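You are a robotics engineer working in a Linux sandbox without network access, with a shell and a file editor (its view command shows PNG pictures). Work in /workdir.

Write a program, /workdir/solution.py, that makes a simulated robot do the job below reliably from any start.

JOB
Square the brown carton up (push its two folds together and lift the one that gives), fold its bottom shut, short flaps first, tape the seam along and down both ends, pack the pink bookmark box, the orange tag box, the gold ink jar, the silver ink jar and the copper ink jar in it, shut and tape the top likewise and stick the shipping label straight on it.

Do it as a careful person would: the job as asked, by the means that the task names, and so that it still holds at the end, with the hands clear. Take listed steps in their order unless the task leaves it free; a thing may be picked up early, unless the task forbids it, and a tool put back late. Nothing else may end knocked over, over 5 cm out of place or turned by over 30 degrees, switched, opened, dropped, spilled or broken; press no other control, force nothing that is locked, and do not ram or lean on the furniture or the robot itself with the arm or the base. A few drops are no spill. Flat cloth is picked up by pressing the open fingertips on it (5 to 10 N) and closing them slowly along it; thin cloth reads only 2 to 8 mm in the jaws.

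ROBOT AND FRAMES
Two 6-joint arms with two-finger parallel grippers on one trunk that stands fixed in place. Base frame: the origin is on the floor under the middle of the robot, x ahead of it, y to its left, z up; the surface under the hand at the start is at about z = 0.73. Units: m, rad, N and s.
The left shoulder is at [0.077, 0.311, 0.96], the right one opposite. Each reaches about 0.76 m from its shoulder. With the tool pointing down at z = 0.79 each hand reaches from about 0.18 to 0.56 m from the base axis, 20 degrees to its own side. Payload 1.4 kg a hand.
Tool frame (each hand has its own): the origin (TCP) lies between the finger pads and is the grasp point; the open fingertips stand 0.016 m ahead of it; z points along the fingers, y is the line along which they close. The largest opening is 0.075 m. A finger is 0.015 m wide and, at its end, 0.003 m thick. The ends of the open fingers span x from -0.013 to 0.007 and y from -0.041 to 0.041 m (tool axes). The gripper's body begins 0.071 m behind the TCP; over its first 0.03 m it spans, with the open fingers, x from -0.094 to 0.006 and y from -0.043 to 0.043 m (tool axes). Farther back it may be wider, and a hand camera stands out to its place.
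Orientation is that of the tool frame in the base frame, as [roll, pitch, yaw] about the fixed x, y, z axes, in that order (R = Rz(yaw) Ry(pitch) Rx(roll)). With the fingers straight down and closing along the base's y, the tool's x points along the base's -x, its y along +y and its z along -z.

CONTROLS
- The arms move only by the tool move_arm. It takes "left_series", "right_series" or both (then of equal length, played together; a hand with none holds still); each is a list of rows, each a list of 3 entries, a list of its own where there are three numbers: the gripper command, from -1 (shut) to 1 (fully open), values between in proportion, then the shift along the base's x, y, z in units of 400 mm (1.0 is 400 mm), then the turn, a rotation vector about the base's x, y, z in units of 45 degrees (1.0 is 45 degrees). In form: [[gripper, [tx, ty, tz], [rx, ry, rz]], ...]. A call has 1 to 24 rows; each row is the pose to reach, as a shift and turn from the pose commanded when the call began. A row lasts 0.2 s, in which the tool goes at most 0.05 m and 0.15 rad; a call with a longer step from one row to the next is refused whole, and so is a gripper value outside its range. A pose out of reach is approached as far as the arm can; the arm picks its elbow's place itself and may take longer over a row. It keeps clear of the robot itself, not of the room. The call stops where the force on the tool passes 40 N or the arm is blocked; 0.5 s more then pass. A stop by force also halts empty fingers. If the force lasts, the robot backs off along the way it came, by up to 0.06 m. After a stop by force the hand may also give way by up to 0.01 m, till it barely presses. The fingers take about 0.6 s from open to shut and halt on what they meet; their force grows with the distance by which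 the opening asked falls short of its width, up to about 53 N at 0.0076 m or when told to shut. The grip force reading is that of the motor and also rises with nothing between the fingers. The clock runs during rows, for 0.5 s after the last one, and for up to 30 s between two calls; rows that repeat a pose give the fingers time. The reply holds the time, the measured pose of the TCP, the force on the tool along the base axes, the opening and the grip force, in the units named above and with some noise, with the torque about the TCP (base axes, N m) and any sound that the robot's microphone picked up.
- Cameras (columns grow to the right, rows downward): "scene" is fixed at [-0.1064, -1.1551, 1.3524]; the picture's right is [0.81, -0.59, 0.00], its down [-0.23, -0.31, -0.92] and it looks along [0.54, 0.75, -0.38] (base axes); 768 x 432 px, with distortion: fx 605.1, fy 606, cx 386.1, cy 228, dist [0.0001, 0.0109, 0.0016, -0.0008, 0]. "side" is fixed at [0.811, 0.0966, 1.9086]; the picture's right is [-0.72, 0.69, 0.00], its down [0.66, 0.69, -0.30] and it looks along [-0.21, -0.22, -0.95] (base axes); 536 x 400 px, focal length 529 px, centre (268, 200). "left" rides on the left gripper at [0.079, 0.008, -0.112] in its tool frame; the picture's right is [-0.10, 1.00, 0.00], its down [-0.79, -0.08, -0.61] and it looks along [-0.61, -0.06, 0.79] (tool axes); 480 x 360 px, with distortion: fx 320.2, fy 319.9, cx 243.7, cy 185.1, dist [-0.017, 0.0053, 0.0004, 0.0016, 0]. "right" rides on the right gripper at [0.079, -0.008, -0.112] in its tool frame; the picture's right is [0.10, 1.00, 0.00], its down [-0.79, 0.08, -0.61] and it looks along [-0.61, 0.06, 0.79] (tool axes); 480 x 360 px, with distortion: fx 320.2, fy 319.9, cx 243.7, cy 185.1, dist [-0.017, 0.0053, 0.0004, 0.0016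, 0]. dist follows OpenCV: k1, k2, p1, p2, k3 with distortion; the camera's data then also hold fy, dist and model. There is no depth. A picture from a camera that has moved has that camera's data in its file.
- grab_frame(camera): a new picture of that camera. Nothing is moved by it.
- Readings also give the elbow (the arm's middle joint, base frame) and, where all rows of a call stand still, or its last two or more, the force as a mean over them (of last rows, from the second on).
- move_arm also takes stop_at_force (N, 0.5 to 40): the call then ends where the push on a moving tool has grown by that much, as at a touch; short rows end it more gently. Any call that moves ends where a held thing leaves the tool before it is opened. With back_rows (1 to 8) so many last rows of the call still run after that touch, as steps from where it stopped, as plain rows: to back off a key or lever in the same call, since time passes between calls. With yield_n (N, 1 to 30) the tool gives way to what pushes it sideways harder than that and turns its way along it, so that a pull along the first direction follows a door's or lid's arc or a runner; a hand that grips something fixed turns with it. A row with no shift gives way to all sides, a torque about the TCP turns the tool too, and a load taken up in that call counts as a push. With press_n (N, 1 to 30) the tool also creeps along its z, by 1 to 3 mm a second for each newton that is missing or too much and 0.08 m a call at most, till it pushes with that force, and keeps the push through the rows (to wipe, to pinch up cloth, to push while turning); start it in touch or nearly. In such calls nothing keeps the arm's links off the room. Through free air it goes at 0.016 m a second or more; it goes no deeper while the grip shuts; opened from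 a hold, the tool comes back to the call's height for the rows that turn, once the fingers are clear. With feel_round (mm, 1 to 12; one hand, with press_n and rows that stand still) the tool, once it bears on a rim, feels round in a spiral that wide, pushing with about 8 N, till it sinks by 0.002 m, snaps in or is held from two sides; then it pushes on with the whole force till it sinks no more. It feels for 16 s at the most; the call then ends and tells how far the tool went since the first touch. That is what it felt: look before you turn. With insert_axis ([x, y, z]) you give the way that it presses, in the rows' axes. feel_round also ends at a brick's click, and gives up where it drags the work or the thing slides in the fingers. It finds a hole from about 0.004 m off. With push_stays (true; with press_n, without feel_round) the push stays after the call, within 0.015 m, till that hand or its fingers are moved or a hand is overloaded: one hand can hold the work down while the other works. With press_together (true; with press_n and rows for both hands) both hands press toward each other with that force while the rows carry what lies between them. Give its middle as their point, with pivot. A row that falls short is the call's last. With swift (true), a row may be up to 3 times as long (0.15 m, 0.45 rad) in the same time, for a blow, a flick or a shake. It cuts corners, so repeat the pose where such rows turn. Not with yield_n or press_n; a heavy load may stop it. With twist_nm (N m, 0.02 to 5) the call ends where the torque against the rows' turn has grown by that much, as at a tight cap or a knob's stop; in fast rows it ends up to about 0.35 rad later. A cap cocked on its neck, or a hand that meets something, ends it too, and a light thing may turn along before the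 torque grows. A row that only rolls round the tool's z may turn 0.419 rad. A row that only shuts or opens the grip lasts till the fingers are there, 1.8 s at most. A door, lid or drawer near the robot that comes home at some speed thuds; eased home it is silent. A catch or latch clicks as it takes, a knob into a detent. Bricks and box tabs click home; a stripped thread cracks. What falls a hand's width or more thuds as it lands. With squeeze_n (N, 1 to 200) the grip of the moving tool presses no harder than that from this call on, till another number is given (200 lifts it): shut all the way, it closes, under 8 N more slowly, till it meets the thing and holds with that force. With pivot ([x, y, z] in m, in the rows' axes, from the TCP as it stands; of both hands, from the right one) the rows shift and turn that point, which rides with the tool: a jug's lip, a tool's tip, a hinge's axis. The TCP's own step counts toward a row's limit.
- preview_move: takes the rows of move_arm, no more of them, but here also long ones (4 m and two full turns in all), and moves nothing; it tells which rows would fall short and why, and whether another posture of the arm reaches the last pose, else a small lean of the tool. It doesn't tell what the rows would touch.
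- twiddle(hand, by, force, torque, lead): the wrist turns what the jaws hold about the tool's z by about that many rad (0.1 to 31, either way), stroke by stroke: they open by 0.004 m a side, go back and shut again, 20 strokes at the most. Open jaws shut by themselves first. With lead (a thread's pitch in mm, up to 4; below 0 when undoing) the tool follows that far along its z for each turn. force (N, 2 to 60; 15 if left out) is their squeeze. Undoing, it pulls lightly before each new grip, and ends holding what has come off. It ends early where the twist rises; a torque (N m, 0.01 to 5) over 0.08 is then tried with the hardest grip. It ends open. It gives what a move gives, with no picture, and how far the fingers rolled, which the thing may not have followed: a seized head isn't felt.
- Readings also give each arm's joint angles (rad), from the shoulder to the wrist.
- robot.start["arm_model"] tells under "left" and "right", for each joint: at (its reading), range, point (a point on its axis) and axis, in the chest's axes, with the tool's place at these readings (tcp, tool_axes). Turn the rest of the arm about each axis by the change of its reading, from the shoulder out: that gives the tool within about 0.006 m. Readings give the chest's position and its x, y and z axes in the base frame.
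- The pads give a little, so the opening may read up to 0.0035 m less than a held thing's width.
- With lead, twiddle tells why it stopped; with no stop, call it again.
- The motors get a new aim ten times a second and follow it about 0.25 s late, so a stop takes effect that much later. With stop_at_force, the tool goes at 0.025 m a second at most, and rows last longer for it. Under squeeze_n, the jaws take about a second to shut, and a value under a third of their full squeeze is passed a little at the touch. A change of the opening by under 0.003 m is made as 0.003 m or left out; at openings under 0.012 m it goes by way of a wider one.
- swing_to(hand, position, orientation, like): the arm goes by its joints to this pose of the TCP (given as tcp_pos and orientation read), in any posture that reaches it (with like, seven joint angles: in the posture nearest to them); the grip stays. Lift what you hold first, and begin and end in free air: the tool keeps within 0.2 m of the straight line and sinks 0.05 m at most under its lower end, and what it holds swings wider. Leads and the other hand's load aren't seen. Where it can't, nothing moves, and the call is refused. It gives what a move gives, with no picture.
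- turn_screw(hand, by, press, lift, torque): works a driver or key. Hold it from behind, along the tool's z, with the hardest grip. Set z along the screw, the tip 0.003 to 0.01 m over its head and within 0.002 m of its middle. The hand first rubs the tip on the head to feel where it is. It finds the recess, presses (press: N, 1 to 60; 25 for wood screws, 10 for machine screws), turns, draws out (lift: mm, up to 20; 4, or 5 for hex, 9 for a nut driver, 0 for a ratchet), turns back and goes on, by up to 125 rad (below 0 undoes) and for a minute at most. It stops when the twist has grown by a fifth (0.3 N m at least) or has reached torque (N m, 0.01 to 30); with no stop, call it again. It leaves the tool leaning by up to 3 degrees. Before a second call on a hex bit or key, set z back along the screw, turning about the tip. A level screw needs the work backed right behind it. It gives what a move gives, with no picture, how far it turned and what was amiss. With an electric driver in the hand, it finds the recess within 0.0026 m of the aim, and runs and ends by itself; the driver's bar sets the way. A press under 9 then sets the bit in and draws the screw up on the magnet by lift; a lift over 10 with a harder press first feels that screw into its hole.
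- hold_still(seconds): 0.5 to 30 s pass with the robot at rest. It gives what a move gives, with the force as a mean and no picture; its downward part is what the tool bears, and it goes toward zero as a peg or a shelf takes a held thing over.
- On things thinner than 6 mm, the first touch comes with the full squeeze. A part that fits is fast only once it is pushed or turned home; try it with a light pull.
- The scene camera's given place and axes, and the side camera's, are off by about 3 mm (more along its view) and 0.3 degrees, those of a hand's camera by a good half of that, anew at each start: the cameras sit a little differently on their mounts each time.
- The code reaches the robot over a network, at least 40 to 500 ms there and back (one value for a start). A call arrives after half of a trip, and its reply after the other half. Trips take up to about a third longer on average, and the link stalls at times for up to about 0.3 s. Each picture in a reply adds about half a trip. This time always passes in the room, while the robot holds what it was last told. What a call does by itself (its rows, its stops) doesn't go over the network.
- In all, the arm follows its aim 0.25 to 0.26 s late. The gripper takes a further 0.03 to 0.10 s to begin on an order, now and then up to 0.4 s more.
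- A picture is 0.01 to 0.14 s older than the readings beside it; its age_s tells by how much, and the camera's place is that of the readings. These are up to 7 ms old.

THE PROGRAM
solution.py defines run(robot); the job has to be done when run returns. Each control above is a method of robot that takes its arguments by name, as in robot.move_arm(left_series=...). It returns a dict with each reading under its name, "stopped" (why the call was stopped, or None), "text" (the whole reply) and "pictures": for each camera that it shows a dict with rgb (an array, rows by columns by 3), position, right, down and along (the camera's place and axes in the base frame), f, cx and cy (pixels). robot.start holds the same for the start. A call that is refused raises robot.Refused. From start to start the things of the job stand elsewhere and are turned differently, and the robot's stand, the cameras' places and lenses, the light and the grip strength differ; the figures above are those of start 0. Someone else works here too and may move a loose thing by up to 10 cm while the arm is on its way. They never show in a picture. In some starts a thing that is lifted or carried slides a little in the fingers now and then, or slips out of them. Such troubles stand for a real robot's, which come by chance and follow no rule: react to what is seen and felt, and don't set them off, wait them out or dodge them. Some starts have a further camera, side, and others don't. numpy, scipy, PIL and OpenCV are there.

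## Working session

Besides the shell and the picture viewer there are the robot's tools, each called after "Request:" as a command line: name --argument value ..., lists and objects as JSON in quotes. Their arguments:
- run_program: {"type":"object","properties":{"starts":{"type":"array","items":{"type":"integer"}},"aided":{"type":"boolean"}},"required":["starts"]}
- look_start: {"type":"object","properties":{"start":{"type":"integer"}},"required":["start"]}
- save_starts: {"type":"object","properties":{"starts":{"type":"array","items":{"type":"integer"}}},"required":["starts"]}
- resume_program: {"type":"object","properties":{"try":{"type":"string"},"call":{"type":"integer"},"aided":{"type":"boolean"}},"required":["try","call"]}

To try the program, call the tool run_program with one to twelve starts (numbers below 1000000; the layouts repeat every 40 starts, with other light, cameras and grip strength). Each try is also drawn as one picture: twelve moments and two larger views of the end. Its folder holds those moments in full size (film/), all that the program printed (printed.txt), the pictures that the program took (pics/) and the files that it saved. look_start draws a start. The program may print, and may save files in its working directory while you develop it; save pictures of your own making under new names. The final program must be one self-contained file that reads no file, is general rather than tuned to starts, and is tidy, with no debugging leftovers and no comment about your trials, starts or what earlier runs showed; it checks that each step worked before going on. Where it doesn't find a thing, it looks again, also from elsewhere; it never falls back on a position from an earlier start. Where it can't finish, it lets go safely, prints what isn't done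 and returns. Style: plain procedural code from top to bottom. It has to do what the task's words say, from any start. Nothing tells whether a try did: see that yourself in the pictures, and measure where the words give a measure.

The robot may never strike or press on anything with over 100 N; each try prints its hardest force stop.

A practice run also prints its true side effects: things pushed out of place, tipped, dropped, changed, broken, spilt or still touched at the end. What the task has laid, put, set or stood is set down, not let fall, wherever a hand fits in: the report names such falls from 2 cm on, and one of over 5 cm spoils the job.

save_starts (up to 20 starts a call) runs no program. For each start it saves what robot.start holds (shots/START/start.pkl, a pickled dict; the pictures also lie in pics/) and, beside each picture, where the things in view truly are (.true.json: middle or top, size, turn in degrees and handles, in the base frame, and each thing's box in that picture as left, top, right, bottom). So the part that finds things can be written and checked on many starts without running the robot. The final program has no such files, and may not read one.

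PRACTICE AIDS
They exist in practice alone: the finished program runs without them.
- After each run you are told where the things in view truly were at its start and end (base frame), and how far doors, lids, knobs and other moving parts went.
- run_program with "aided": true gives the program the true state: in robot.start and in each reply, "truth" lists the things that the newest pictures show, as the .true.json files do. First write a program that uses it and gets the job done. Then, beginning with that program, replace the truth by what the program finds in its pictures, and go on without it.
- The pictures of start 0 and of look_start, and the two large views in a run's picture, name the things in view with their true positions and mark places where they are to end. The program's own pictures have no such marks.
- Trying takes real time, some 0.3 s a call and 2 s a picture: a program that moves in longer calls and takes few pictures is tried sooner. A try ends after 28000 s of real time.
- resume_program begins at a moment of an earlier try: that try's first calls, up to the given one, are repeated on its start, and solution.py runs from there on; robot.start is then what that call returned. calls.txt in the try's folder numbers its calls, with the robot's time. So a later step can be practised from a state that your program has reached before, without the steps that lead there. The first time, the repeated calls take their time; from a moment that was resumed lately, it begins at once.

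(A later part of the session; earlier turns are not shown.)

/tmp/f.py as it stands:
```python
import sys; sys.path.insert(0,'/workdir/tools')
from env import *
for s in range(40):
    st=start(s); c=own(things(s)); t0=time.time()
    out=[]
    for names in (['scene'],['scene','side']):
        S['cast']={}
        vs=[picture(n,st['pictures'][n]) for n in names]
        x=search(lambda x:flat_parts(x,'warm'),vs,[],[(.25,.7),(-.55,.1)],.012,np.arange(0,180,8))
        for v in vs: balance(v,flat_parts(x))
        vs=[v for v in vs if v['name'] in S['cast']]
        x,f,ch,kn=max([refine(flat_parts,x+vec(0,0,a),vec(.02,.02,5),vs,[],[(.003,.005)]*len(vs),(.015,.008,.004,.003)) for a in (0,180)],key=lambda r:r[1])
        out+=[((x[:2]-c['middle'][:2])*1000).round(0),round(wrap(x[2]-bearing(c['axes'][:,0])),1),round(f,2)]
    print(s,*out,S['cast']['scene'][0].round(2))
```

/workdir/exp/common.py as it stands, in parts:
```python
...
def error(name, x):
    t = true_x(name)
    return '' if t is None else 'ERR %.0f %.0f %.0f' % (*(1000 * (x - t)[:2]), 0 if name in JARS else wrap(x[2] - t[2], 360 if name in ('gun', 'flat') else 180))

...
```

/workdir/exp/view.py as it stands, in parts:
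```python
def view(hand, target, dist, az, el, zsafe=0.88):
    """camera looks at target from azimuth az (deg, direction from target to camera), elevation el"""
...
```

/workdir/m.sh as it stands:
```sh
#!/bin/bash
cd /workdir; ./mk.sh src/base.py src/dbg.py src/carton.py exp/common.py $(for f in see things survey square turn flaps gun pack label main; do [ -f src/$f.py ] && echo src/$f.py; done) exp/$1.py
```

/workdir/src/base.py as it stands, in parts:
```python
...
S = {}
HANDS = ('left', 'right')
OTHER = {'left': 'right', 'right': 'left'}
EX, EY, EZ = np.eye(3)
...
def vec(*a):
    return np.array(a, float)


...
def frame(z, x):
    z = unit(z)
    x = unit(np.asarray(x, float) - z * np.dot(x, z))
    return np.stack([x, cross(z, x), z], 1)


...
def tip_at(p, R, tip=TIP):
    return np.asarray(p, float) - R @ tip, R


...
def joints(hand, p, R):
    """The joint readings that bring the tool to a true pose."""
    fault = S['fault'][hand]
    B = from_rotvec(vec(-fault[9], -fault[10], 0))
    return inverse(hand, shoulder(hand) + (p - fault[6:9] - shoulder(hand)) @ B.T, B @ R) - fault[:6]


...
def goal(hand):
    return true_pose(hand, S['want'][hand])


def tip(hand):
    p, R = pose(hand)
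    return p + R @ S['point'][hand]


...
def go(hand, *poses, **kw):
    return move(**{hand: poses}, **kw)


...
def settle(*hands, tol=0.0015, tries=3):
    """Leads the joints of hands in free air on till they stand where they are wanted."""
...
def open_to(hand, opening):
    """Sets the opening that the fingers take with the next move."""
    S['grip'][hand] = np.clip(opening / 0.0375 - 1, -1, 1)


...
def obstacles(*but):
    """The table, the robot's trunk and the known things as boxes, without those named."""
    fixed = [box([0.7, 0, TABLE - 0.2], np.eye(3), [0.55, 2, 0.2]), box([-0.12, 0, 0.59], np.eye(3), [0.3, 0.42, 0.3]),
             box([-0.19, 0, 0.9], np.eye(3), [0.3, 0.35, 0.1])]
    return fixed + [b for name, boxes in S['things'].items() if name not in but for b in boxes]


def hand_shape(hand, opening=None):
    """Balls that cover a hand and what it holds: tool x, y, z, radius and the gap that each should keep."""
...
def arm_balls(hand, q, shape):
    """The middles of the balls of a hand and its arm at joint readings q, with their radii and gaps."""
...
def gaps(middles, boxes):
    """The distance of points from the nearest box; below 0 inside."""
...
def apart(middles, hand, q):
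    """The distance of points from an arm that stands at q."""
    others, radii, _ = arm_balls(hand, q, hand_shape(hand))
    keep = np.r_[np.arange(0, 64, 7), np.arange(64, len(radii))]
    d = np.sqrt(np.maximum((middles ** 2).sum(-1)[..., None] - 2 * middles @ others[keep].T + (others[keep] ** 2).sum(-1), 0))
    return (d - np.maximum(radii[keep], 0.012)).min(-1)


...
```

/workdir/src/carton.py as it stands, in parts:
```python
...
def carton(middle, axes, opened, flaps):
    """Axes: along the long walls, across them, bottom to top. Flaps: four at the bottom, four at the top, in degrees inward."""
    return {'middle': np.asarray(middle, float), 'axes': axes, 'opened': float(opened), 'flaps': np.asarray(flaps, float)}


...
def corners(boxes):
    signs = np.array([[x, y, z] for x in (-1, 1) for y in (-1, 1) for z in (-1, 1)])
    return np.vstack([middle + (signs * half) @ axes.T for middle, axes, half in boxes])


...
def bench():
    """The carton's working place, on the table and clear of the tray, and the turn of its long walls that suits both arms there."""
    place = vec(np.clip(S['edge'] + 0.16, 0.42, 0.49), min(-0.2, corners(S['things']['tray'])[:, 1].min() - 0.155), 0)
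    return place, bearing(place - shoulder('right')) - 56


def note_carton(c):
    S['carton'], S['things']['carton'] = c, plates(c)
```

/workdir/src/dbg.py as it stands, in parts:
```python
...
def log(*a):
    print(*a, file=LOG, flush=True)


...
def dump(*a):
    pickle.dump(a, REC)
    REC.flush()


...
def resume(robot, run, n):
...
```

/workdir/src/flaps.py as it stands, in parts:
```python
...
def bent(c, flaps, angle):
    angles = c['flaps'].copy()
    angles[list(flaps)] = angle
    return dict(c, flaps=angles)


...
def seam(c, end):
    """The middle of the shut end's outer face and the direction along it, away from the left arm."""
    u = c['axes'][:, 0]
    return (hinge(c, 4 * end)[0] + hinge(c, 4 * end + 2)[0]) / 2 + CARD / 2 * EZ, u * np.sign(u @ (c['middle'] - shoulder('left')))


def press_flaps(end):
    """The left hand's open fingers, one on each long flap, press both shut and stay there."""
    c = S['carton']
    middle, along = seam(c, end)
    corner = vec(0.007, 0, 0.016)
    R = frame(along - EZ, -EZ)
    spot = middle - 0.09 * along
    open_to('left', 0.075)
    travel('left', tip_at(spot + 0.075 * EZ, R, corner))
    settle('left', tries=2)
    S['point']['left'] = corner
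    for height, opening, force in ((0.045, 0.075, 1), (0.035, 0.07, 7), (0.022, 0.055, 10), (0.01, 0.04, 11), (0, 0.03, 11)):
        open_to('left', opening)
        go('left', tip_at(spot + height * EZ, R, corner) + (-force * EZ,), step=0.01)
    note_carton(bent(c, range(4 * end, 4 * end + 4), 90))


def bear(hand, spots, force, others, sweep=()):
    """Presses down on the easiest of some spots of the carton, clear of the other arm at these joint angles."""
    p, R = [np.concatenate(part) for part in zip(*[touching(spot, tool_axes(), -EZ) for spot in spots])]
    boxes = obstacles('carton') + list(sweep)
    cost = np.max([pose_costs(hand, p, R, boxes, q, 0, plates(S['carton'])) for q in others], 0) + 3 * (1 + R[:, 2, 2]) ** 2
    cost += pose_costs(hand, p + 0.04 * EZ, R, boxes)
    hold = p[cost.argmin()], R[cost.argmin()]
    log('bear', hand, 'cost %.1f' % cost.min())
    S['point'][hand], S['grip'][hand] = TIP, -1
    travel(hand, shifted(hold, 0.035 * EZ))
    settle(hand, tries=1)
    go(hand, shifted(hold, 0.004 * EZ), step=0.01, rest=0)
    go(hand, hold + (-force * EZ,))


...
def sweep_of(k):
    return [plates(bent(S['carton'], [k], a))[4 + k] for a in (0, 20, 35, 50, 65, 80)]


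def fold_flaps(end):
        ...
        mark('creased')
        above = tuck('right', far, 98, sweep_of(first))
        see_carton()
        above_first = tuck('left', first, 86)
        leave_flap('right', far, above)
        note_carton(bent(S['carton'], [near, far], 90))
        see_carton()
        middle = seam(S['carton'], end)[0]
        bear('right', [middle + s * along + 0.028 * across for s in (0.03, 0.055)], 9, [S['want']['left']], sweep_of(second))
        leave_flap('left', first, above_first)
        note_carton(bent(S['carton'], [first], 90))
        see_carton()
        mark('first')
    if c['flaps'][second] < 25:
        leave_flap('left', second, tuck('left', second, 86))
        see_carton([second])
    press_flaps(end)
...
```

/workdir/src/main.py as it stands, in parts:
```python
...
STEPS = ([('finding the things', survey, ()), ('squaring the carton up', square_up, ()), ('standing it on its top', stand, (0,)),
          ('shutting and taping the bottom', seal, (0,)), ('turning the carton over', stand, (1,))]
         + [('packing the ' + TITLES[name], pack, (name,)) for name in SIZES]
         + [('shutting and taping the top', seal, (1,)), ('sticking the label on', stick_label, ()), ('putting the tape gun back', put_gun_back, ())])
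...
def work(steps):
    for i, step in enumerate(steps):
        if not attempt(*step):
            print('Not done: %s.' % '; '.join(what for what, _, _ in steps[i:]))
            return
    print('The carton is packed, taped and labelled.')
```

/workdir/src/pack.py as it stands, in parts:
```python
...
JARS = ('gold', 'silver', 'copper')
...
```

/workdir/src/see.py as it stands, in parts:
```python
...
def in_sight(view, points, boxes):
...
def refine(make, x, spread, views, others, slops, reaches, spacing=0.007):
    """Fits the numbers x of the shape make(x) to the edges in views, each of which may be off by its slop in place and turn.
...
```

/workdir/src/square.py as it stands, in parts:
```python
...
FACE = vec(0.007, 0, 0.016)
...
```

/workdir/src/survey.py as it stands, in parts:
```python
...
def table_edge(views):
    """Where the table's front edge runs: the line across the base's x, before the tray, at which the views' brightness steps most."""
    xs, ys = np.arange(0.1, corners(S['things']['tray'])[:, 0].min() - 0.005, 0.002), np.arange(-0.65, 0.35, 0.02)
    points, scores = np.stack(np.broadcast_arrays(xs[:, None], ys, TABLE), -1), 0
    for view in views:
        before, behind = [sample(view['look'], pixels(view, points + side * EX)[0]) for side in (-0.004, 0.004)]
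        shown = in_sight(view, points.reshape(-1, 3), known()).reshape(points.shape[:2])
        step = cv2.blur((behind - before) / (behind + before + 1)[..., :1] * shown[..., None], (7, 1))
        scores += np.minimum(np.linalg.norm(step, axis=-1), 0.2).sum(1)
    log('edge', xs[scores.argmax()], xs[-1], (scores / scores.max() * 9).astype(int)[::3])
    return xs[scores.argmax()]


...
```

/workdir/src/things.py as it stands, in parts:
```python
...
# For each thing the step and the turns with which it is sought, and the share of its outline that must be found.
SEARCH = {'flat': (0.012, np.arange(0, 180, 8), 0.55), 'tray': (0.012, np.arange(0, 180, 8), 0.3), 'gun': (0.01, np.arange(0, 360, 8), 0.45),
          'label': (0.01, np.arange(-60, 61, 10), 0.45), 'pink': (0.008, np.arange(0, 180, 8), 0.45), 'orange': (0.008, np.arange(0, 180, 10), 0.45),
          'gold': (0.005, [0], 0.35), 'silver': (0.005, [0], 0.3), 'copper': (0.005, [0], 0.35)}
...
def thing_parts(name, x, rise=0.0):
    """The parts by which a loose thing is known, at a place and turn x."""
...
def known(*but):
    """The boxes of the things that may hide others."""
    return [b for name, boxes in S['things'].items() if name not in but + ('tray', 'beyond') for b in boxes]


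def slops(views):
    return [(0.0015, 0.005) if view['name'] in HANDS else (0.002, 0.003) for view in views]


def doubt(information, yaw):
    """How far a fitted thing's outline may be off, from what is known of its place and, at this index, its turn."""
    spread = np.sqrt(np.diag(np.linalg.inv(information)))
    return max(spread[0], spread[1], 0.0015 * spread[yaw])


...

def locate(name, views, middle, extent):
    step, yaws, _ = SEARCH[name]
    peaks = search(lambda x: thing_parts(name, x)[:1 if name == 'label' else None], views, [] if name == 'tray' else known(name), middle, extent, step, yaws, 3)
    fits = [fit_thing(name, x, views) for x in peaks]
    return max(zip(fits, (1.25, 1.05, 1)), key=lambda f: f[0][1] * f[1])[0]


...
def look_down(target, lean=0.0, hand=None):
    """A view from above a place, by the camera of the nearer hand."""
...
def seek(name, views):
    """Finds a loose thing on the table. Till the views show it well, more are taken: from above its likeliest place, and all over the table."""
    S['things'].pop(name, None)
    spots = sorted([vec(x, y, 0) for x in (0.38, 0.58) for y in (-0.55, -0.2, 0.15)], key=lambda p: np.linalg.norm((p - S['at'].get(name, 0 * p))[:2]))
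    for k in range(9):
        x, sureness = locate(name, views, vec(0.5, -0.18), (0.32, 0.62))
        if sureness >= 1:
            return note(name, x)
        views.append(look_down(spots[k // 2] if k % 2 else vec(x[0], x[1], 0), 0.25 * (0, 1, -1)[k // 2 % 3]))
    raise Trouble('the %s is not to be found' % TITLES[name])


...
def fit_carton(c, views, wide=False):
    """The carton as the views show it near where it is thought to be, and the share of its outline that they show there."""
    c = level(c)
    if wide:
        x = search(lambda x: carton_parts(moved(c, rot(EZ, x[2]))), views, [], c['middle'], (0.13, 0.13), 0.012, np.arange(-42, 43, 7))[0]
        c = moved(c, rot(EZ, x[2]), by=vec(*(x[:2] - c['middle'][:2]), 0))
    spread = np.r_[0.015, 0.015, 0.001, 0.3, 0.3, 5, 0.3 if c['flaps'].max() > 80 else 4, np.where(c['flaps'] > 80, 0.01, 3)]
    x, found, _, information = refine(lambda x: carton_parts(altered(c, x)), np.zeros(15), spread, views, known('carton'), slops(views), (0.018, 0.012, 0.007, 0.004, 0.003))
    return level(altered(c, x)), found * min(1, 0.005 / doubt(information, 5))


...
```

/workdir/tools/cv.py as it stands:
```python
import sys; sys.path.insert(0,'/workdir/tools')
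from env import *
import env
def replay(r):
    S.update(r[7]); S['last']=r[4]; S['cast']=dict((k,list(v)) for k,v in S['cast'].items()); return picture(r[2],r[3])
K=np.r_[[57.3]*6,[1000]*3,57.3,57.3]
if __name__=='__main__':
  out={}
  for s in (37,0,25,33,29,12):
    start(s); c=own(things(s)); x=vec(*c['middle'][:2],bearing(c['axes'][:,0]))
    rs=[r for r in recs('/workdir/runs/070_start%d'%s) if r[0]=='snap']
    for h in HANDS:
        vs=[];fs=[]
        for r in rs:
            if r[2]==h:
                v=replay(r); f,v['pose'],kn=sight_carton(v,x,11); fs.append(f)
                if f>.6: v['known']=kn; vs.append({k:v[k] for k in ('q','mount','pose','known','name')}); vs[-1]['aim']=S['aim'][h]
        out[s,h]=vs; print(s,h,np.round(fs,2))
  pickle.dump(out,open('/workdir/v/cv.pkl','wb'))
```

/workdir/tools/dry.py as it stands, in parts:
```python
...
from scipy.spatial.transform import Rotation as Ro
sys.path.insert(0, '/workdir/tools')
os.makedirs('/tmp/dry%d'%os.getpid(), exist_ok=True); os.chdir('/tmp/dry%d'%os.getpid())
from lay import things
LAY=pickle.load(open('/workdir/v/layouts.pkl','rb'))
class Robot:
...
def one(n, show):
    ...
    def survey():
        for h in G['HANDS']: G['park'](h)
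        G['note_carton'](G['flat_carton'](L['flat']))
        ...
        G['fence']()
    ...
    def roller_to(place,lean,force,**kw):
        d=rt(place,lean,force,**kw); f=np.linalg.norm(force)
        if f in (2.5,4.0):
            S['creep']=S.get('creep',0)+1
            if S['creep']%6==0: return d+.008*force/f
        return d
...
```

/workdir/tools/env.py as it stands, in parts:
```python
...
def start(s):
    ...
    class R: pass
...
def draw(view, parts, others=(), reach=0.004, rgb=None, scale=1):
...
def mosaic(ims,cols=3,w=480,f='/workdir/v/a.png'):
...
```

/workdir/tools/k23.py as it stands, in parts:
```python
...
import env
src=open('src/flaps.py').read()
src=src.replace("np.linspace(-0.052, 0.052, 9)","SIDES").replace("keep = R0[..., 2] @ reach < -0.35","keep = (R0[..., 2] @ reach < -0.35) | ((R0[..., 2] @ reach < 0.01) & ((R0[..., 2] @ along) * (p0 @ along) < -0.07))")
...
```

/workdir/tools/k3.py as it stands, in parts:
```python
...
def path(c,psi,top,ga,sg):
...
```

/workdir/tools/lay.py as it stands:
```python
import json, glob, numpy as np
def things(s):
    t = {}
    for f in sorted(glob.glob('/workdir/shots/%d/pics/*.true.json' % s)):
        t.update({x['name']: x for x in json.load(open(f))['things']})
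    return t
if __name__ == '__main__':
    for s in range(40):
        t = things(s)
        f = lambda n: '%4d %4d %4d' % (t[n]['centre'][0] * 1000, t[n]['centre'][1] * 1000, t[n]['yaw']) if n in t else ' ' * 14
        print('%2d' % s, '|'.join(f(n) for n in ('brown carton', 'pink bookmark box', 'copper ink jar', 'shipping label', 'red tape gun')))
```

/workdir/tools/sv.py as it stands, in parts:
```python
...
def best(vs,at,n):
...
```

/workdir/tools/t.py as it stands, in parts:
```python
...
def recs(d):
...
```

```bash
cd /workdir && python3 - <<'EOF'
import pickle, numpy as np
L=pickle.load(open('v/layouts.pkl','rb')); L[20]['edge']=.244; L[39]['edge']=.29; L[34]['gun']=np.array([.46,-.68,5]); L[9]['gun'][2]=-9; L[28]['gun'][2]=-3
pickle.dump(L,open('v/layouts.pkl','wb'))
s=open('src/survey.py').read()
s=s.replace("np.arange(0.1, corners(S['things']['tray'])[:, 0].min() - 0.005, 0.002)","corners(S['things']['tray'])[:, 0].min() + np.arange(-0.09, -0.012, 0.002)")
open('src/survey.py','w').write(s)
EOF
./m.sh full; OMP_NUM_THREADS=1 python3 tools/dry.py 37; grep -v '^travel' /tmp/drylog.txt | grep -v ' off ' | cut -c1-120
```

```text
37 393c 724s 13s TRl:13 clri:8 paor:7 TRl:6 While shutting and taping the top: the tape gun did not come round the carton's edge. 
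STEP survey None 0.0
STEP squaring the carton up None 5.2
square 20 5 0 -10 cost 0.0 0.0 0.1
STEP standing it on its top None 51.699999999999996
round cost 2.8 [3]
round cost 0.0 [0]
STEP shutting and taping the bottom None 84.99999999999999
shift gun cost 0.1 [-0.93  0.   -0.37]
tuck 3 cost 3.2 [0. 0. 0. 0. 0. 0. 1. 3. 3. 3. 2. 3. 3. 0.]
crease 3 cost 0.3 [0. 0. 0. 0. 0. 0. 0.]
tuck 1 cost 2.4 [2. 0. 0. 0. 0. 1. 2. 2. 2. 2. 2. 2. 2. 0.]
tuck 0 cost 0.0 [0. 0. 0. 0. 0. 0. 0. 0. 0. 0. 0. 0. 0.]
bear right cost 0.0
tuck 2 cost 0.6 [1. 0. 0. 0. 0. 0. 0. 0. 0. 0. 0. 0. 0.]
bear left cost 0.4
heard 
STEP turning the carton over None 302.6000000000002
clasp left cost 3.9
clasp right cost 7.7
round cost 1.1 [3]
round cost 0.0 [0]
STEP packing the pink bookmark box None 365.5000000000004
pack pink cost 0.4 3.5
packed pink [  0.4949  -0.1842 -41.7586] 2 None
STEP packing the orange tag box None 396.10000000000036
pack orange cost 0.1 6.7
packed orange [  0.474   -0.2527 -41.7586] 2 None
STEP packing the gold ink jar None 427.60000000000036
relay gold cost 0.0 [ 0.33 -0.04  0.  ]
pack gold cost 0.0 0.2
packed gold [  0.5342  -0.2273 -41.7586] 2 None
STEP packing the silver ink jar None 480.5000000000004
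relay silver cost 0.0 [ 0.33 -0.04  0.  ]
pack silver cost 0.0 2.3
packed silver [  0.5013  -0.198  -41.7586] 2 None
STEP packing the copper ink jar None 531.1000000000007
pack copper cost 0.0 0.2
packed copper [  0.4859  -0.2634 -41.7586] 2 None
STEP shutting and taping the top None 555.2000000000008
tuck 5 cost 3.9 [0. 0. 0. 0. 0. 0. 1. 4. 1. 0. 0. 1. 1. 0.]
crease 5 cost 0.0 [0. 0. 0. 0. 0. 0. 0.]
tuck 7 cost 0.7 [1. 0. 0. 0. 0. 0. 1. 1. 1. 1. 1. 1. 1. 0.]
tuck 4 cost 0.0 [0. 0. 0. 0. 0. 0. 0. 0. 0. 0. 0. 0. 0.]
bear right cost 0.0
tuck 6 cost 0.0 [0. 0. 0. 0. 0. 0. 0. 0. 0. 0. 0. 0. 0.]
TROUBLE None the tape gun did not come round the carton's edge
```

```bash
cd /workdir && sed -i 's/if f in (2.5,4.0):/if min(abs(f-2.5),abs(f-4))<.01:/' tools/dry.py && grep -B2 -A1 'travel left -' /tmp/drylog.txt | cut -c1-100; cp solution.py /tmp/sol_dry.py; sed -i "s,open('/workdir/solution.py'),open(os.environ.get('SOL'\,'/workdir/solution.py'))," tools/dry.py; (SOL=/tmp/sol_dry.py OMP_NUM_THREADS=1 nohup python3 tools/dry.py $(seq 0 39) > /tmp/dry_all.txt 2>&1 &)
```

```text
tuck 2 cost 0.6 [1. 0. 0. 0. 0. 0. 0. 0. 0. 0. 0. 0. 0.]
travel left 0.0 [0.014 0.01 ]
travel left -0.013 [0.017 0.004]
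travel right 0.003 [0.004 0.016]
--
tuck 6 cost 0.0 [0. 0. 0. 0. 0. 0. 0. 0. 0. 0. 0. 0. 0.]
travel left 0.003 [0.004 0.022]
travel left -0.006 [0.004 0.004]
travel right 0.002 [0.004 0.016]
```

Request:
run_program --starts '[77,44]' --aided true

```text
start 77: the program ran to its end; ended at 381 s after 159 calls; force stops 0; side effects: none; picture: runs/072_start77/film.png
truly, at the start (base frame, m): brown carton middle [0.46, -0.155, 0.732], turned -90.0 degrees; pink bookmark box middle [0.385, 0.105, 0.746], turned -90.0 degrees; brown carton inside top [0.415, -0.155, 0.808], turned -90.0 degrees; orange tag box middle [0.47, 0.105, 0.75], turned -90.0 degrees; gold ink jar middle [0.548, 0.169, 0.754], turned -90.0 degrees; silver ink jar middle [0.548, 0.105, 0.754], turned -90.0 degrees; copper ink jar middle [0.548, 0.041, 0.754], turned -90.0 degrees; shipping label middle [0.677, 0.04, 0.805], turned -90.0 degrees; brown carton front bottom flap middle [0.371, -0.155, 0.732], turned to 0.0 degrees (shut 90.0, open 0.0); brown carton left bottom flap middle [0.375, -0.12, 0.738], turned to 0.0 degrees (shut 90.0, open 0.0); brown carton back bottom flap middle [0.371, -0.305, 0.741], turned to 0.0 degrees (shut 90.0, open 0.0); brown carton left wall middle [0.46, -0.12, 0.738], turned to 2.0 degrees (shut 90.0, open 0.0); brown carton right bottom flap middle [0.375, -0.34, 0.734], turned to -0.0 degrees (shut 90.0, open 0.0); brown carton back wall middle [0.46, -0.305, 0.741], turned to 178.0 degrees (shut 90.0, open 0.0); brown carton right wall middle [0.46, -0.34, 0.734], turned to 2.0 degrees (shut 90.0, open 0.0); brown carton left top flap middle [0.545, -0.12, 0.738], turned to 0.0 degrees (shut 90.0, open 0.0)
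truly, at the end (base frame, m): brown carton middle [0.515, -0.16, 0.856], turned 137.0 degrees; pink bookmark box middle [0.385, 0.105, 0.746], turned -90.0 degrees; brown carton inside top [0.462, -0.216, 0.901], turned 137.0 degrees; orange tag box middle [0.47, 0.105, 0.75], turned -90.0 degrees; gold ink jar middle [0.548, 0.169, 0.754], turned -90.0 degrees; silver ink jar middle [0.548, 0.105, 0.754], turned -90.0 degrees; copper ink jar middle [0.548, 0.041, 0.754], turned -90.0 degrees; shipping label middle [0.677, 0.04, 0.805], turned -90.0 degrees; brown carton back bottom flap middle [0.39, -0.248, 0.945], turned to 1.3 degrees (shut 90.0, open 0.0); brown carton back wall middle [0.389, -0.249, 0.856], turned to 101.9 degrees (shut 90.0, open 0.0); brown carton left bottom flap middle [0.533, -0.281, 0.941], turned to 0.3 degrees (shut 90.0, open 0.0); brown carton left wall middle [0.533, -0.281, 0.856], turned to 78.1 degrees (shut 90.0, open 0.0); brown carton back top flap middle [0.389, -0.248, 0.768], turned to 0.6 degrees (shut 90.0, open 0.0); brown carton right bottom flap middle [0.371, -0.127, 0.941], turned to -0.9 degrees (shut 90.0, open 0.0); brown carton front bottom flap middle [0.515, -0.16, 0.945], turned to 0.0 degrees (shut 90.0, open 0.0); red tape gun middle [0.53, -0.55, 0.759], turned 10.0 degrees
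truly, parts that move: brown carton front bottom flap turns from 90 (shut) to 0 (open) degrees: 0 at the start, 0 to 0 on the way, 0 at the end; brown carton left bottom flap turns from 90 (shut) to 0 (open) degrees: 0 at the start, -4.4 to 0.3 on the way, 0.3 at the end; brown carton back bottom flap turns from 90 (shut) to 0 (open) degrees: 0 at the start, -2.7 to 5.3 on the way, 1.3 at the end; brown carton left wall turns from 90 (shut) to 0 (open) degrees: 2 at the start, 2 to 135 on the way, 78.1 at the end; brown carton right bottom flap turns from 90 (shut) to 0 (open) degrees: -0 at the start, -5.2 to -0 on the way, -0.9 at the end; brown carton back wall turns from 90 (shut) to 0 (open) degrees: 178 at the start, 45 to 178 on the way, 101.9 at the end; brown carton right wall turns from 90 (shut) to 0 (open) degrees: 2 at the start, 2 to 135 on the way, 78.1 at the end; brown carton left top flap turns from 90 (shut) to 0 (open) degrees: 0 at the start, 0 to 0 on the way, 0 at the end
While shutting and taping the bottom: the tape gun was moved.
While shutting and taping the bottom: the tape gun was moved.
Not done: shutting and taping the bottom; turning the carton over; packing the pink bookmark box; packing the orange tag box; packing the gold ink jar; packing the silver ink jar; packing the copper ink jar; shutting and taping the top; sticking the label on; putting the tape gun back.

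start 44: the program ran to its end; ended at 336 s after 148 calls; force stops 0; side effects: none; picture: runs/072_start44/film.png
truly, at the start (base frame, m): brown carton middle [0.41, -0.155, 0.732], turned -90.0 degrees; pink bookmark box middle [0.335, 0.105, 0.746], turned -90.0 degrees; brown carton inside top [0.365, -0.155, 0.808], turned -90.0 degrees; orange tag box middle [0.42, 0.105, 0.75], turned -90.0 degrees; gold ink jar middle [0.498, 0.169, 0.754], turned -90.0 degrees; silver ink jar middle [0.498, 0.105, 0.754], turned -90.0 degrees; copper ink jar middle [0.498, 0.041, 0.754], turned -90.0 degrees; shipping label middle [0.627, 0.04, 0.805], turned -90.0 degrees; order tray middle [0.415, 0.105, 0.735], turned -90.0 degrees; brown carton left bottom flap middle [0.325, -0.12, 0.738], turned to 0.0 degrees (shut 90.0, open 0.0); brown carton front bottom flap middle [0.321, -0.155, 0.732], turned to 0.0 degrees (shut 90.0, open 0.0); brown carton left wall middle [0.41, -0.12, 0.738], turned to 2.0 degrees (shut 90.0, open 0.0); brown carton back bottom flap middle [0.321, -0.305, 0.741], turned to 0.0 degrees (shut 90.0, open 0.0); brown carton left top flap middle [0.495, -0.12, 0.738], turned to 0.0 degrees (shut 90.0, open 0.0); brown carton right bottom flap middle [0.325, -0.34, 0.734], turned to -0.0 degrees (shut 90.0, open 0.0); brown carton back wall middle [0.41, -0.305, 0.741], turned to 178.0 degrees (shut 90.0, open 0.0)
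truly, at the end (base frame, m): brown carton middle [0.482, -0.155, 0.856], turned 139.0 degrees; pink bookmark box middle [0.335, 0.105, 0.746], turned -90.0 degrees; brown carton inside top [0.432, -0.213, 0.901], turned 139.0 degrees; orange tag box middle [0.42, 0.105, 0.75], turned -90.0 degrees; gold ink jar middle [0.498, 0.169, 0.754], turned -90.0 degrees; silver ink jar middle [0.498, 0.105, 0.754], turned -90.0 degrees; copper ink jar middle [0.498, 0.041, 0.754], turned -90.0 degrees; shipping label middle [0.627, 0.04, 0.805], turned -90.0 degrees; brown carton back bottom flap middle [0.356, -0.243, 0.945], turned to 0.0 degrees (shut 90.0, open 0.0); brown carton left bottom flap middle [0.504, -0.272, 0.941], turned to -0.0 degrees (shut 90.0, open 0.0); brown carton back wall middle [0.356, -0.243, 0.856], turned to 104.8 degrees (shut 90.0, open 0.0); brown carton left wall middle [0.504, -0.272, 0.856], turned to 75.2 degrees (shut 90.0, open 0.0); brown carton back top flap middle [0.357, -0.243, 0.768], turned to 0.8 degrees (shut 90.0, open 0.0); red tape gun middle [0.48, -0.55, 0.759], turned 10.0 degrees; brown carton front bottom flap middle [0.482, -0.156, 0.945], turned to 1.2 degrees (shut 90.0, open 0.0); brown carton right bottom flap middle [0.334, -0.126, 0.941], turned to -0.7 degrees (shut 90.0, open 0.0)
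truly, parts that move: brown carton left bottom flap turns from 90 (shut) to 0 (open) degrees: 0 at the start, 0 to 0 on the way, -0 at the end; brown carton front bottom flap turns from 90 (shut) to 0 (open) degrees: 0 at the start, -2.1 to 3.1 on the way, 1.2 at the end; brown carton left wall turns from 90 (shut) to 0 (open) degrees: 2 at the start, 2 to 135 on the way, 75.2 at the end; brown carton back bottom flap turns from 90 (shut) to 0 (open) degrees: 0 at the start, 0 to 0 on the way, 0 at the end; brown carton left top flap turns from 90 (shut) to 0 (open) degrees: 0 at the start, 0 to 0 on the way, 0 at the end; brown carton right bottom flap turns from 90 (shut) to 0 (open) degrees: -0 at the start, -5.1 to -0 on the way, -0.7 at the end; brown carton back wall turns from 90 (shut) to 0 (open) degrees: 178 at the start, 45 to 178 on the way, 104.8 at the end; brown carton right wall turns from 90 (shut) to 0 (open) degrees: 2 at the start, 2 to 135 on the way, 75.2 at the end
While shutting and taping the bottom: the tape gun was moved.
While shutting and taping the bottom: the tape gun was moved.
Not done: shutting and taping the bottom; turning the carton over; packing the pink bookmark box; packing the orange tag box; packing the gold ink jar; packing the silver ink jar; packing the copper ink jar; shutting and taping the top; sticking the label on; putting the tape gun back.
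```

```bash
cd /workdir && cat > lg.sh <<'EOF'
#!/bin/bash
# lg.sh run [from regex] [grep -E pattern] [n]
cd /workdir; d=$(ls -d runs/$1* | tail -1); sed -n "/${2:-.}/,\$p" $d/log.txt | grep -E "${3:-^[^ ]|^  [^# ]|!|stopped|blocked}" | grep -vE '^travel [a-z]+ 0|^aim|^sight|^MARK' | sed -E 's/\. /  /g; s/\.\]/]/g; s/ +/ /g; s/\[ /[/g' | cut -c1-${W:-190} | head -${4:-60}
EOF
./lg.sh 072_start77 'STEP squar'; ./lg.sh 072_start44 'STEP squar' 'see|gun'; cat /tmp/dry_all.txt
```

```text
STEP squaring the carton up 50 136.8
 flat [0.4528 -0.2267 89.8674] 0.97 ERR -7 3 -0
square 20 5 0 -10 cost 0.0 0.0 0.1
 flat [0.4537 -0.2275 89.8131] 0.96 ERR -6 3 -0
 see #74 0 ['sc'] found 0.87 [456 -169 808] yaw 90 open 78 [-0 -3 -0 -1 -1 -2 1 2] ERR [-3 3 1] rot [-1 -0 0] open -0 flaps [0 0 0 -0 0 0 0 -0]
 see #90 0 ['sc', 'le'] found 0.82 [449 -243 810] yaw 119 open 84 [-1 0 -2 -3 -0 0 1 0] ERR [-2 4 1] rot [-0 -0 0] open -0 flaps [0 0 0 -0 0 0 0 -0]
STEP standing it on its top 91 202.4
 see #93 0 ['sc', 'le'] found 0.80 [451 -243 811] yaw 119 open 84 [-2 -0 -2 -3 -1 -0 1 0] ERR [-1 5 2] rot [-0 -0 -0] open -0 flaps [0 0 0 -0 0 0 0 -0]
round cost 2.1 [3]
 see #104 0 ['sc', 'le'] found 0.87 [444 -192 857] yaw 8 open 74 [0 -1 -2 -2 -3 0 2 0] ERR [-3 -0 1] rot [-0 -0 0] open -0 flaps [0 0 -0 -2 0 0 0 -0]
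round cost 0.0 [0]
 see #114 0 ['sc', 'le'] found 0.82 [410 -229 857] yaw -32 open 77 [2 0 -1 1 4 0 2 -2] ERR [-4 1 1] rot [-0 -0 1] open -1 flaps [0 0 1 -1 0 0 1 0]
round cost 0.0 [0]
 see #124 0 ['sc', 'le'] found 0.85 [444 -204 857] yaw -43 open 78 [4 -2 -1 2 1 1 3 0] ERR [-8 -0 1] rot [-0 -0 0] open 0 flaps [0 0 1 -1 0 0 1 0]
STEP shutting and taping the bottom 125 273.2
shift gun cost 0.2 [-0.93 0 -0.37]
 fit gun [0.5627 -0.5368 9.4263] found 0.60 doubt 2.0 [('right', 298)] ERR -5 2 -1
 fit gun [0.5628 -0.5367 9.4208] found 0.61 doubt 2.0 [('right', 297)] ERR -5 2 -1
 fit gun [0.594 -0.5709 347.9628] found 0.15 doubt 5.7 [('right', 157)] ERR 26 -33 -22
 fit gun [0.5538 -0.5293 229.9776] found 0.38 doubt 9.5 [('right', 316)] ERR -14 9 -140
 fit gun [0.5626 -0.5368 9.3958] found 0.61 doubt 2.0 [('right', 298)] ERR -5 1 -1
 fit gun [0.5658 -0.5303 79.2085] found 0.31 doubt 7.8 [('right', 282)] ERR -2 8 69
 fit gun [0.5537 -0.5287 223.8269] found 0.44 doubt 7.6 [('right', 316)] ERR -14 10 -146
 fit gun [0.5636 -0.5382 7.3514] found 0.66 doubt 6.6 [('right', 722)] ERR -4 0 -3
 fit gun [0.5558 -0.5282 206.3217] found 0.60 doubt 6.3 [('right', 731)] ERR -12 10 -164
 fit gun [0.5663 -0.5296 95.5667] found 0.43 doubt 5.3 [('right', 722)] ERR -1 9 86
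 fit gun [0.5641 -0.5372 9.5888] found 0.75 doubt 1.5 [('right', 722), ('right', 715)] ERR -3 1 -0
 fit gun [0.555 -0.529 225.0073] found 0.60 doubt 4.4 [('right', 732), ('right', 720)] ERR -13 9 -145
 fit gun [0.5605 -0.5381 335.7344] found 0.43 doubt 3.5 [('right', 725), ('right', 717)] ERR -7 0 -34
TROUBLE 135 the tape gun was moved
STEP shutting and taping the bottom 142 329.9
shift gun cost 0.2 [-0.93 0 -0.37]
 fit gun [0.563 -0.5372 9.5019] found 0.62 doubt 2.0 [('right', 307)] ERR -5 1 -0
 fit gun [0.5631 -0.5372 9.4944] found 0.62 doubt 2.0 [('right', 307)] ERR -4 1 -1
 fit gun [0.5915 -0.5334 9.0284] found 0.33 doubt 4.9 [('right', 153)] ERR 24 5 -1
 fit gun [0.5559 -0.5269 199.4427] found 0.44 doubt 9.4 [('right', 317)] ERR -12 11 -171
 fit gun [0.5629 -0.5372 9.5072] found 0.62 doubt 2.0 [('right', 307)] ERR -5 1 -0
 fit gun [0.5547 -0.5279 209.8142] found 0.44 doubt 7.9 [('right', 321)] ERR -13 10 -160
 fit gun [0.5662 -0.5307 79.2618] found 0.30 doubt 5.5 [('right', 291)] ERR -1 8 69
 fit gun [0.5629 -0.5387 7.9348] found 0.68 doubt 6.1 [('right', 709)] ERR -5 -0 -2
 fit gun [0.555 -0.5287 207.6442] found 0.58 doubt 6.1 [('right', 718)] ERR -13 10 -162
 fit gun [0.5656 -0.5302 95.3143] found 0.42 doubt 5.2 [('right', 709)] ERR -2 8 85
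 fit gun [0.5636 -0.5378 9.6392] found 0.76 doubt 1.5 [('right', 719), ('right', 708)] ERR -4 0 -0
 fit gun [0.5553 -0.5283 210.0929] found 0.61 doubt 4.2 [('right', 724), ('right', 718)] ERR -12 10 -160
 fit gun [0.5599 -0.5387 335.1594] found 0.43 doubt 3.4 [('right', 721), ('right', 711)] ERR -8 -0 -35
TROUBLE 152 the tape gun was moved
 see #74 0 ['sc'] found 0.75 [410 -173 808] yaw 90 open 77 [0 -2 -1 -0 -1 -3 -0 2] ERR [3 -4 -0] rot [-1 -0 0] open -0 flaps [0 -0 0 -0 0 0 0 -0]
 see #90 0 ['sc', 'le'] found 0.76 [417 -248 808] yaw 118 open 82 [2 0 -1 -2 1 -1 1 0] ERR [4 -1 -0] rot [0 0 -0] open -1 flaps [0 -0 0 -0 0 0 0 -0]
 see #93 0 ['sc', 'le'] found 0.74 [416 -249 808] yaw 118 open 82 [3 1 -2 -3 0 -1 1 1] ERR [3 -3 -0] rot [0 0 -0] open -1 flaps [0 -0 0 -0 0 0 0 -0]
 see #105 0 ['sc', 'le'] found 0.82 [416 -192 857] yaw 6 open 74 [2 4 -1 -4 -1 0 2 1] ERR [3 -2 1] rot [-0 0 1] open 0 flaps [0 -0 0 -1 1 0 0 -0]
 see #115 0 ['sc', 'le'] found 0.73 [419 -200 857] yaw -40 open 75 [2 0 -1 -1 1 1 3 -0] ERR [0 -2 1] rot [-0 -0 1] open -1 flaps [1 -0 0 -1 1 0 1 -0]
shift gun cost 0.1 [-0.93 0 -0.37]
 fit gun [0.5124 -0.544 9.6016] found 0.49 doubt 2.1 [('right', 300)] ERR -5 -6 -0
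 fit gun [0.5352 -0.542 8.798 ] found 0.30 doubt 3.7 [('right', 238)] ERR 18 -4 -1
 fit gun [0.5123 -0.5441 9.6035] found 0.49 doubt 2.1 [('right', 301)] ERR -5 -6 -0
 fit gun [0.4407 -0.5119 54.24 ] found 0.12 doubt 4.5 [('right', 691)] ERR -77 26 44
 fit gun [0.5136 -0.5429 9.6859] found 0.70 doubt 1.9 [('right', 296), ('side', 220)] ERR -4 -5 -0
 fit gun [0.5047 -0.5357 234.1448] found 0.42 doubt 5.4 [('right', 315), ('side', 222)] ERR -13 3 -136
 fit gun [0.5172 -0.5364 77.0575] found 0.46 doubt 6.6 [('right', 279), ('side', 222)] ERR -0 2 67
 fit gun [0.515 -0.5402 8.4291] found 0.90 doubt 4.3 [('right', 723)] ERR -3 -2 -2
 fit gun [0.5057 -0.5327 231.9464] found 0.77 doubt 4.3 [('right', 733)] ERR -12 6 -138
 fit gun [0.5182 -0.5351 63.9347] found 0.67 doubt 4.1 [('right', 721)] ERR 1 3 54
 fit gun [0.5161 -0.5395 9.8433] found 0.92 doubt 1.5 [('right', 722), ('right', 483)] ERR -1 -1 -0
 fit gun [0.5192 -0.5336 71.8504] found 0.70 doubt 3.1 [('right', 484), ('right', 720)] ERR 2 5 62
 fit gun [0.5079 -0.5298 208.1772] found 0.73 doubt 3.2 [('right', 731), ('right', 481)] ERR -10 9 -162
TROUBLE 126 the tape gun was moved
shift gun cost 0.1 [-0.93 0 -0.37]
 fit gun [0.5128 -0.5443 9.5749] found 0.48 doubt 2.2 [('right', 308)] ERR -5 -6 -0
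 fit gun [0.5129 -0.5444 9.5668] found 0.48 doubt 2.2 [('right', 308)] ERR -5 -6 -0
 fit gun [0.5353 -0.5421 8.8538] found 0.27 doubt 3.9 [('right', 326)] ERR 18 -4 -1
 fit gun [0.4393 -0.5136 53.0009] found 0.11 doubt 3.6 [('right', 539)] ERR -78 25 43
 fit gun [0.5141 -0.5431 9.6984] found 0.69 doubt 1.9 [('right', 303), ('side', 220)] ERR -3 -5 -0
 fit gun [0.5175 -0.5364 78.5343] found 0.46 doubt 4.7 [('right', 286), ('side', 222)] ERR 0 2 69
 fit gun [0.505 -0.5355 231.0651] found 0.42 doubt 5.9 [('right', 323), ('side', 222)] ERR -13 3 -139
 fit gun [0.5156 -0.5381 6.785 ] found 0.85 doubt 4.3 [('right', 710)] ERR -2 0 -3
 fit gun [0.5078 -0.5282 208.1855] found 0.77 doubt 4.3 [('right', 719)] ERR -10 10 -162
 fit gun [0.5063 -0.5313 239.3823] found 0.75 doubt 4.3 [('right', 720)] ERR -11 7 -131
 fit gun [0.5165 -0.5383 9.7758] found 0.93 doubt 1.5 [('right', 709), ('right', 483)] ERR -1 -0 -0
 fit gun [0.5195 -0.5317 78.9237] found 0.70 doubt 3.2 [('right', 726), ('right', 708)] ERR 2 7 69
 fit gun [0.5083 -0.5286 208.1141] found 0.73 doubt 3.2 [('right', 719), ('right', 722)] ERR -9 10 -162
TROUBLE 142 the tape gun was moved
 0 454c 861s 17s TRl:13 clle:4 clri:8 paor:7 TRl:6  
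 1 464c 871s 18s TRl:13 clri:8 paor:6 TRl:6  
 2 474c 901s 17s TRl:13 clri:8 paor:6 TRl:6  
 3 446c 850s 21s TRl:9 TRl:17 clle:5 clri:8 paor:6 TRl:6  
 4 444c 843s 26s TRl:9 TRl:17 clle:5 clri:8 paor:6 TRl:6  
 5 449c 848s 24s TRl:14 clle:4 clri:8 repi:7 paor:7 TRl:6  
 6 454c 857s 20s TRl:9 TRl:17 clle:5 clri:8 paor:6 TRl:6  
 7 443c 844s 20s TRl:9 TRl:17 clle:5 clri:8 paor:6 TRl:6  
 8 473c 894s 18s TRl:14 clle:4 clri:8 paor:6 TRl:6  
 9 474c 903s 16s TRl:14 clle:4 clri:8 paor:6 TRl:6  
10 442c 841s 19s TRl:9 TRl:17 clle:5 clri:8 paor:6 TRl:6  
11 443c 840s 19s TRl:8 TRl:15 clle:5 clri:8 paor:6 TRl:6  
12 140c 246s 6s tu1:21 tu2:59 TRl:5 TRl:19 While shutting and taping the bottom: a pose is out of the right arm's reach. 
13 452c 852s 18s TRl:9 TRl:17 clle:5 clri:8 paor:6 TRl:6  
14 488c 934s 16s TRl:13 clle:4 clri:8 paor:6 TRl:6  
15 430c 815s 18s TRl:9 TRl:17 clle:5 clri:8 paor:6 TRl:6  
16 140c 245s 5s tu1:21 tu2:59 TRl:5 TRl:19 While shutting and taping the bottom: a pose is out of the right arm's reach. 
17 446c 846s 17s tu3:5 TRl:8 tu2:11 TRl:12 clri:9 paor:6 tu5:5  
18 454c 859s 16s TRl:5 TRl:16 clle:5 clri:8 paor:6 TRl:6  
19 476c 906s 15s TRl:13 clri:8 paor:6 TRl:6  
```

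```bash
cd /workdir && python3 - <<'EOF'
def sub(f, *pairs):
    s=open(f).read()
    for a,b in pairs:
        assert a in s, (f,a)
        s=s.replace(a,b)
    open(f,'w').write(s)
open('tools/sub.py','w').write('''def sub(f, *pairs):
    s=open(f).read()
    for a,b in pairs:
        assert a in s, (f,a)
        s=s.replace(a,b)
    open(f,'w').write(s)
def cut(f, a, b, new):
    s=open(f).read(); i=s.index(a); j=s.index(b,i+1) if b else len(s)
    open(f,'w').write(s[:i]+new+s[j:])
''')
exec(open('tools/sub.py').read())
cut('src/things.py','def doubt(','def locate(','''def doubt(information, yaw, lever):
    """How far a fitted thing may be off, from what is known of its place and, at this index, its turn."""
    spread = np.sqrt(np.diag(np.linalg.inv(information)))
    return max(spread[0], spread[1], lever * np.radians(spread[yaw]))


def fit_thing(name, x, views, rise=0.0):
    """Fits a thing near x in the two views that show that place best. Gives its place and turn, and how sure that is: from 1 on it can be grasped by it."""
    points = corners([p[0] for p in thing_parts(name, x, rise)])

    def worth(view):
        sight = points.mean(0) - view['pose'][0]
        return in_sight(view, (points + points.mean(0)) / 2, []).mean() * view['K'][0, 0] * sight[2] ** 2 / np.linalg.norm(sight) ** 3

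    views = sorted(views, key=worth)[::-1][:2]
    views = [view for view in views if worth(view) >= 0.5 * worth(views[0])]
    step, _, need = SEARCH[name]
    x, found, _, information = refine(lambda x: thing_parts(name, x, rise), x, vec(0.02, 0.02, 0.01 if name in JARS else 10), views, known(name), slops(views),
                                      (1.2 * step, 0.006, 0.004, 0.003), 0.004 if name in JARS else 0.007)
    off = doubt(information, 2, 0.18 if name == 'gun' else 0.1)
    log('  fit', name, x, 'found %.2f doubt %.1f' % (found, 1000 * off), [(v['name'], int(worth(v))) for v in views], error(name, x))
    return x, found / need if off < 0.004 and views[0]['name'] in HANDS and worth(views[0]) > 250 else min(found / need, 0.99) * min(1, 0.004 / off)


''')
sub('src/things.py',("doubt(information, 5))","doubt(information, 5, 0.09))"),("np.arange(0, 360, 8), 0.45)","np.arange(0, 360, 8), 0.4)"))
EOF
./m.sh full; cat > /tmp/p.py <<'EOF'
_t=travel
def travel(hand,target,boxes=None):
    q=joints(hand,*target); m,r,_=arm_balls(hand,q,hand_shape(hand))
    a=gaps(m,obstacles())-r; b=apart(m,OTHER[hand],S['want'][OTHER[hand]])-.01-r
    if min(a.min(),b.min())<0: log('NEAR',hand,a.min().round(3),a.argmin(),b.min().round(3),b.argmin(),len(r))
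    _t(hand,target,boxes)
EOF
PATCH="$(cat /tmp/p.py)" OMP_NUM_THREADS=1 python3 tools/dry.py 37; grep -B1 -A1 NEAR /tmp/drylog.txt; tail -n +21 /tmp/dry_all.txt
cat > /tmp/v.py <<'EOF'
import sys; sys.path.insert(0,'/workdir/tools')
from cv import *
ims=[]
for s in (77,44):
    start(s%40); rs=[r for r in recs('/workdir/runs/072_start%d'%s) if r[0]=='snap' and r[2]=='right' and r[1]>116][:2]
    for r in rs:
        v=replay(r); ims.append(draw(v,thing_parts('gun',S['at']['gun']),[]))
mosaic(ims,2,480)
EOF
python3 /tmp/v.py
```

```text
37 455c 854s 14s TRl:13 clri:8 paor:7 TRl:6  
travel left 0.0 [0.014 0.01 ]
NEAR left 0.031 0 -0.012 87 94
travel left -0.013 [0.017 0.004]
--
travel left 0.003 [0.004 0.022]
NEAR left 0.031 0 -0.005 15 94
travel left -0.006 [0.004 0.004]
20 470c 894s 18s sq20:inf TRl:9 TRl:17 clle:5 clri:8 paor:7 TRl:6  
21 463c 877s 13s TRl:14 clle:4 clri:8 paor:6 TRl:6  
22 466c 887s 16s TRl:9 TRl:17 clle:5 clri:8 paor:7 TRl:6  
23 447c 852s 16s TRl:10 TRl:16 clle:5 clri:8 paor:6 TRl:6 TRl:6  
```

View /workdir/v/a.png

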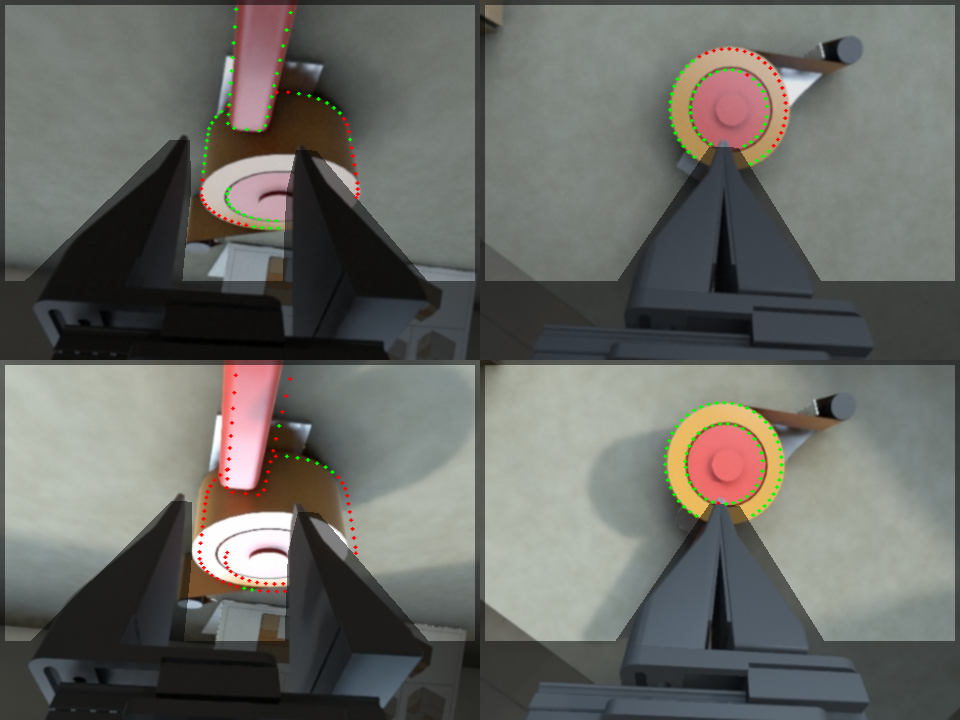

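```bash
cd /workdir && python3 - <<'EOF'
exec(open('tools/sub.py').read())
sub('src/things.py',("look_down(spots[k // 2] if k % 2 else vec(x[0], x[1], 0),","look_down(spots[k // 2] if k % 2 else corners([p[0] for p in thing_parts(name, x)]).mean(0),"))
cut('src/flaps.py','def press_flaps(','def bear(','''def press_pose(end, height):
    """The left hand over the near end of the seam, a finger on either side of it."""
    middle, along = seam(S['carton'], end)
    return tip_at(middle - 0.09 * along + height * EZ, frame(along - EZ, -EZ), FACE)


def press_flaps(end):
    """The left hand's open fingers, one on each long flap, press both shut and stay there."""
    open_to('left', 0.075)
    travel('left', press_pose(end, 0.075))
    settle('left', tries=2)
    S['point']['left'] = FACE
    for height, opening, force in ((0.045, 0.075, 1), (0.035, 0.07, 7), (0.022, 0.055, 10), (0.01, 0.04, 11), (0, 0.03, 11)):
        open_to('left', opening)
        go('left', press_pose(end, height) + (-force * EZ,), step=0.01)
    log('pressed', (1000 * (tip('left') - goal('left')[0] - goal('left')[1] @ FACE)).round(0))
    note_carton(bent(S['carton'], range(4 * end, 4 * end + 4), 90))


''')
sub('src/flaps.py',("9, [S['want']['left']], sweep_of(second))","9, [S['want']['left'], joints('left', *press_pose(end, 0.075))], sweep_of(second))"),
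("for s in (0.03, 0.055)]","for s in (0.03, 0.055, 0.08)]"))
sub('src/carton.py',("0.42, 0.49)","0.43, 0.46)"))
EOF
cat > r.sh <<'EOF'
#!/bin/bash
# r.sh run n first last : builds a program that resumes there with these steps
cd /workdir; cat > exp/res.py <<E


TRIES = ${5:-2}


def run(robot):
    resume(robot, '$1', $2)
    work(STEPS[$3:$4])
E
./m.sh res
EOF
chmod +x r.sh; ./r.sh 072_start77 125 3 14; tail -n +25 /tmp/dry_all.txt
```

```text
24 140c 243s 5s tu1:21 tu2:59 TRl:5 TRl:19 While shutting and taping the bottom: a pose is out of the right arm's reach. 
25 477c 904s 16s TRl:13 clle:4 clri:8 paor:6 TRl:6  
26 8c 11s 0s sq20:inf While squaring the carton up: a pose is out of the left arm's reach. 
```

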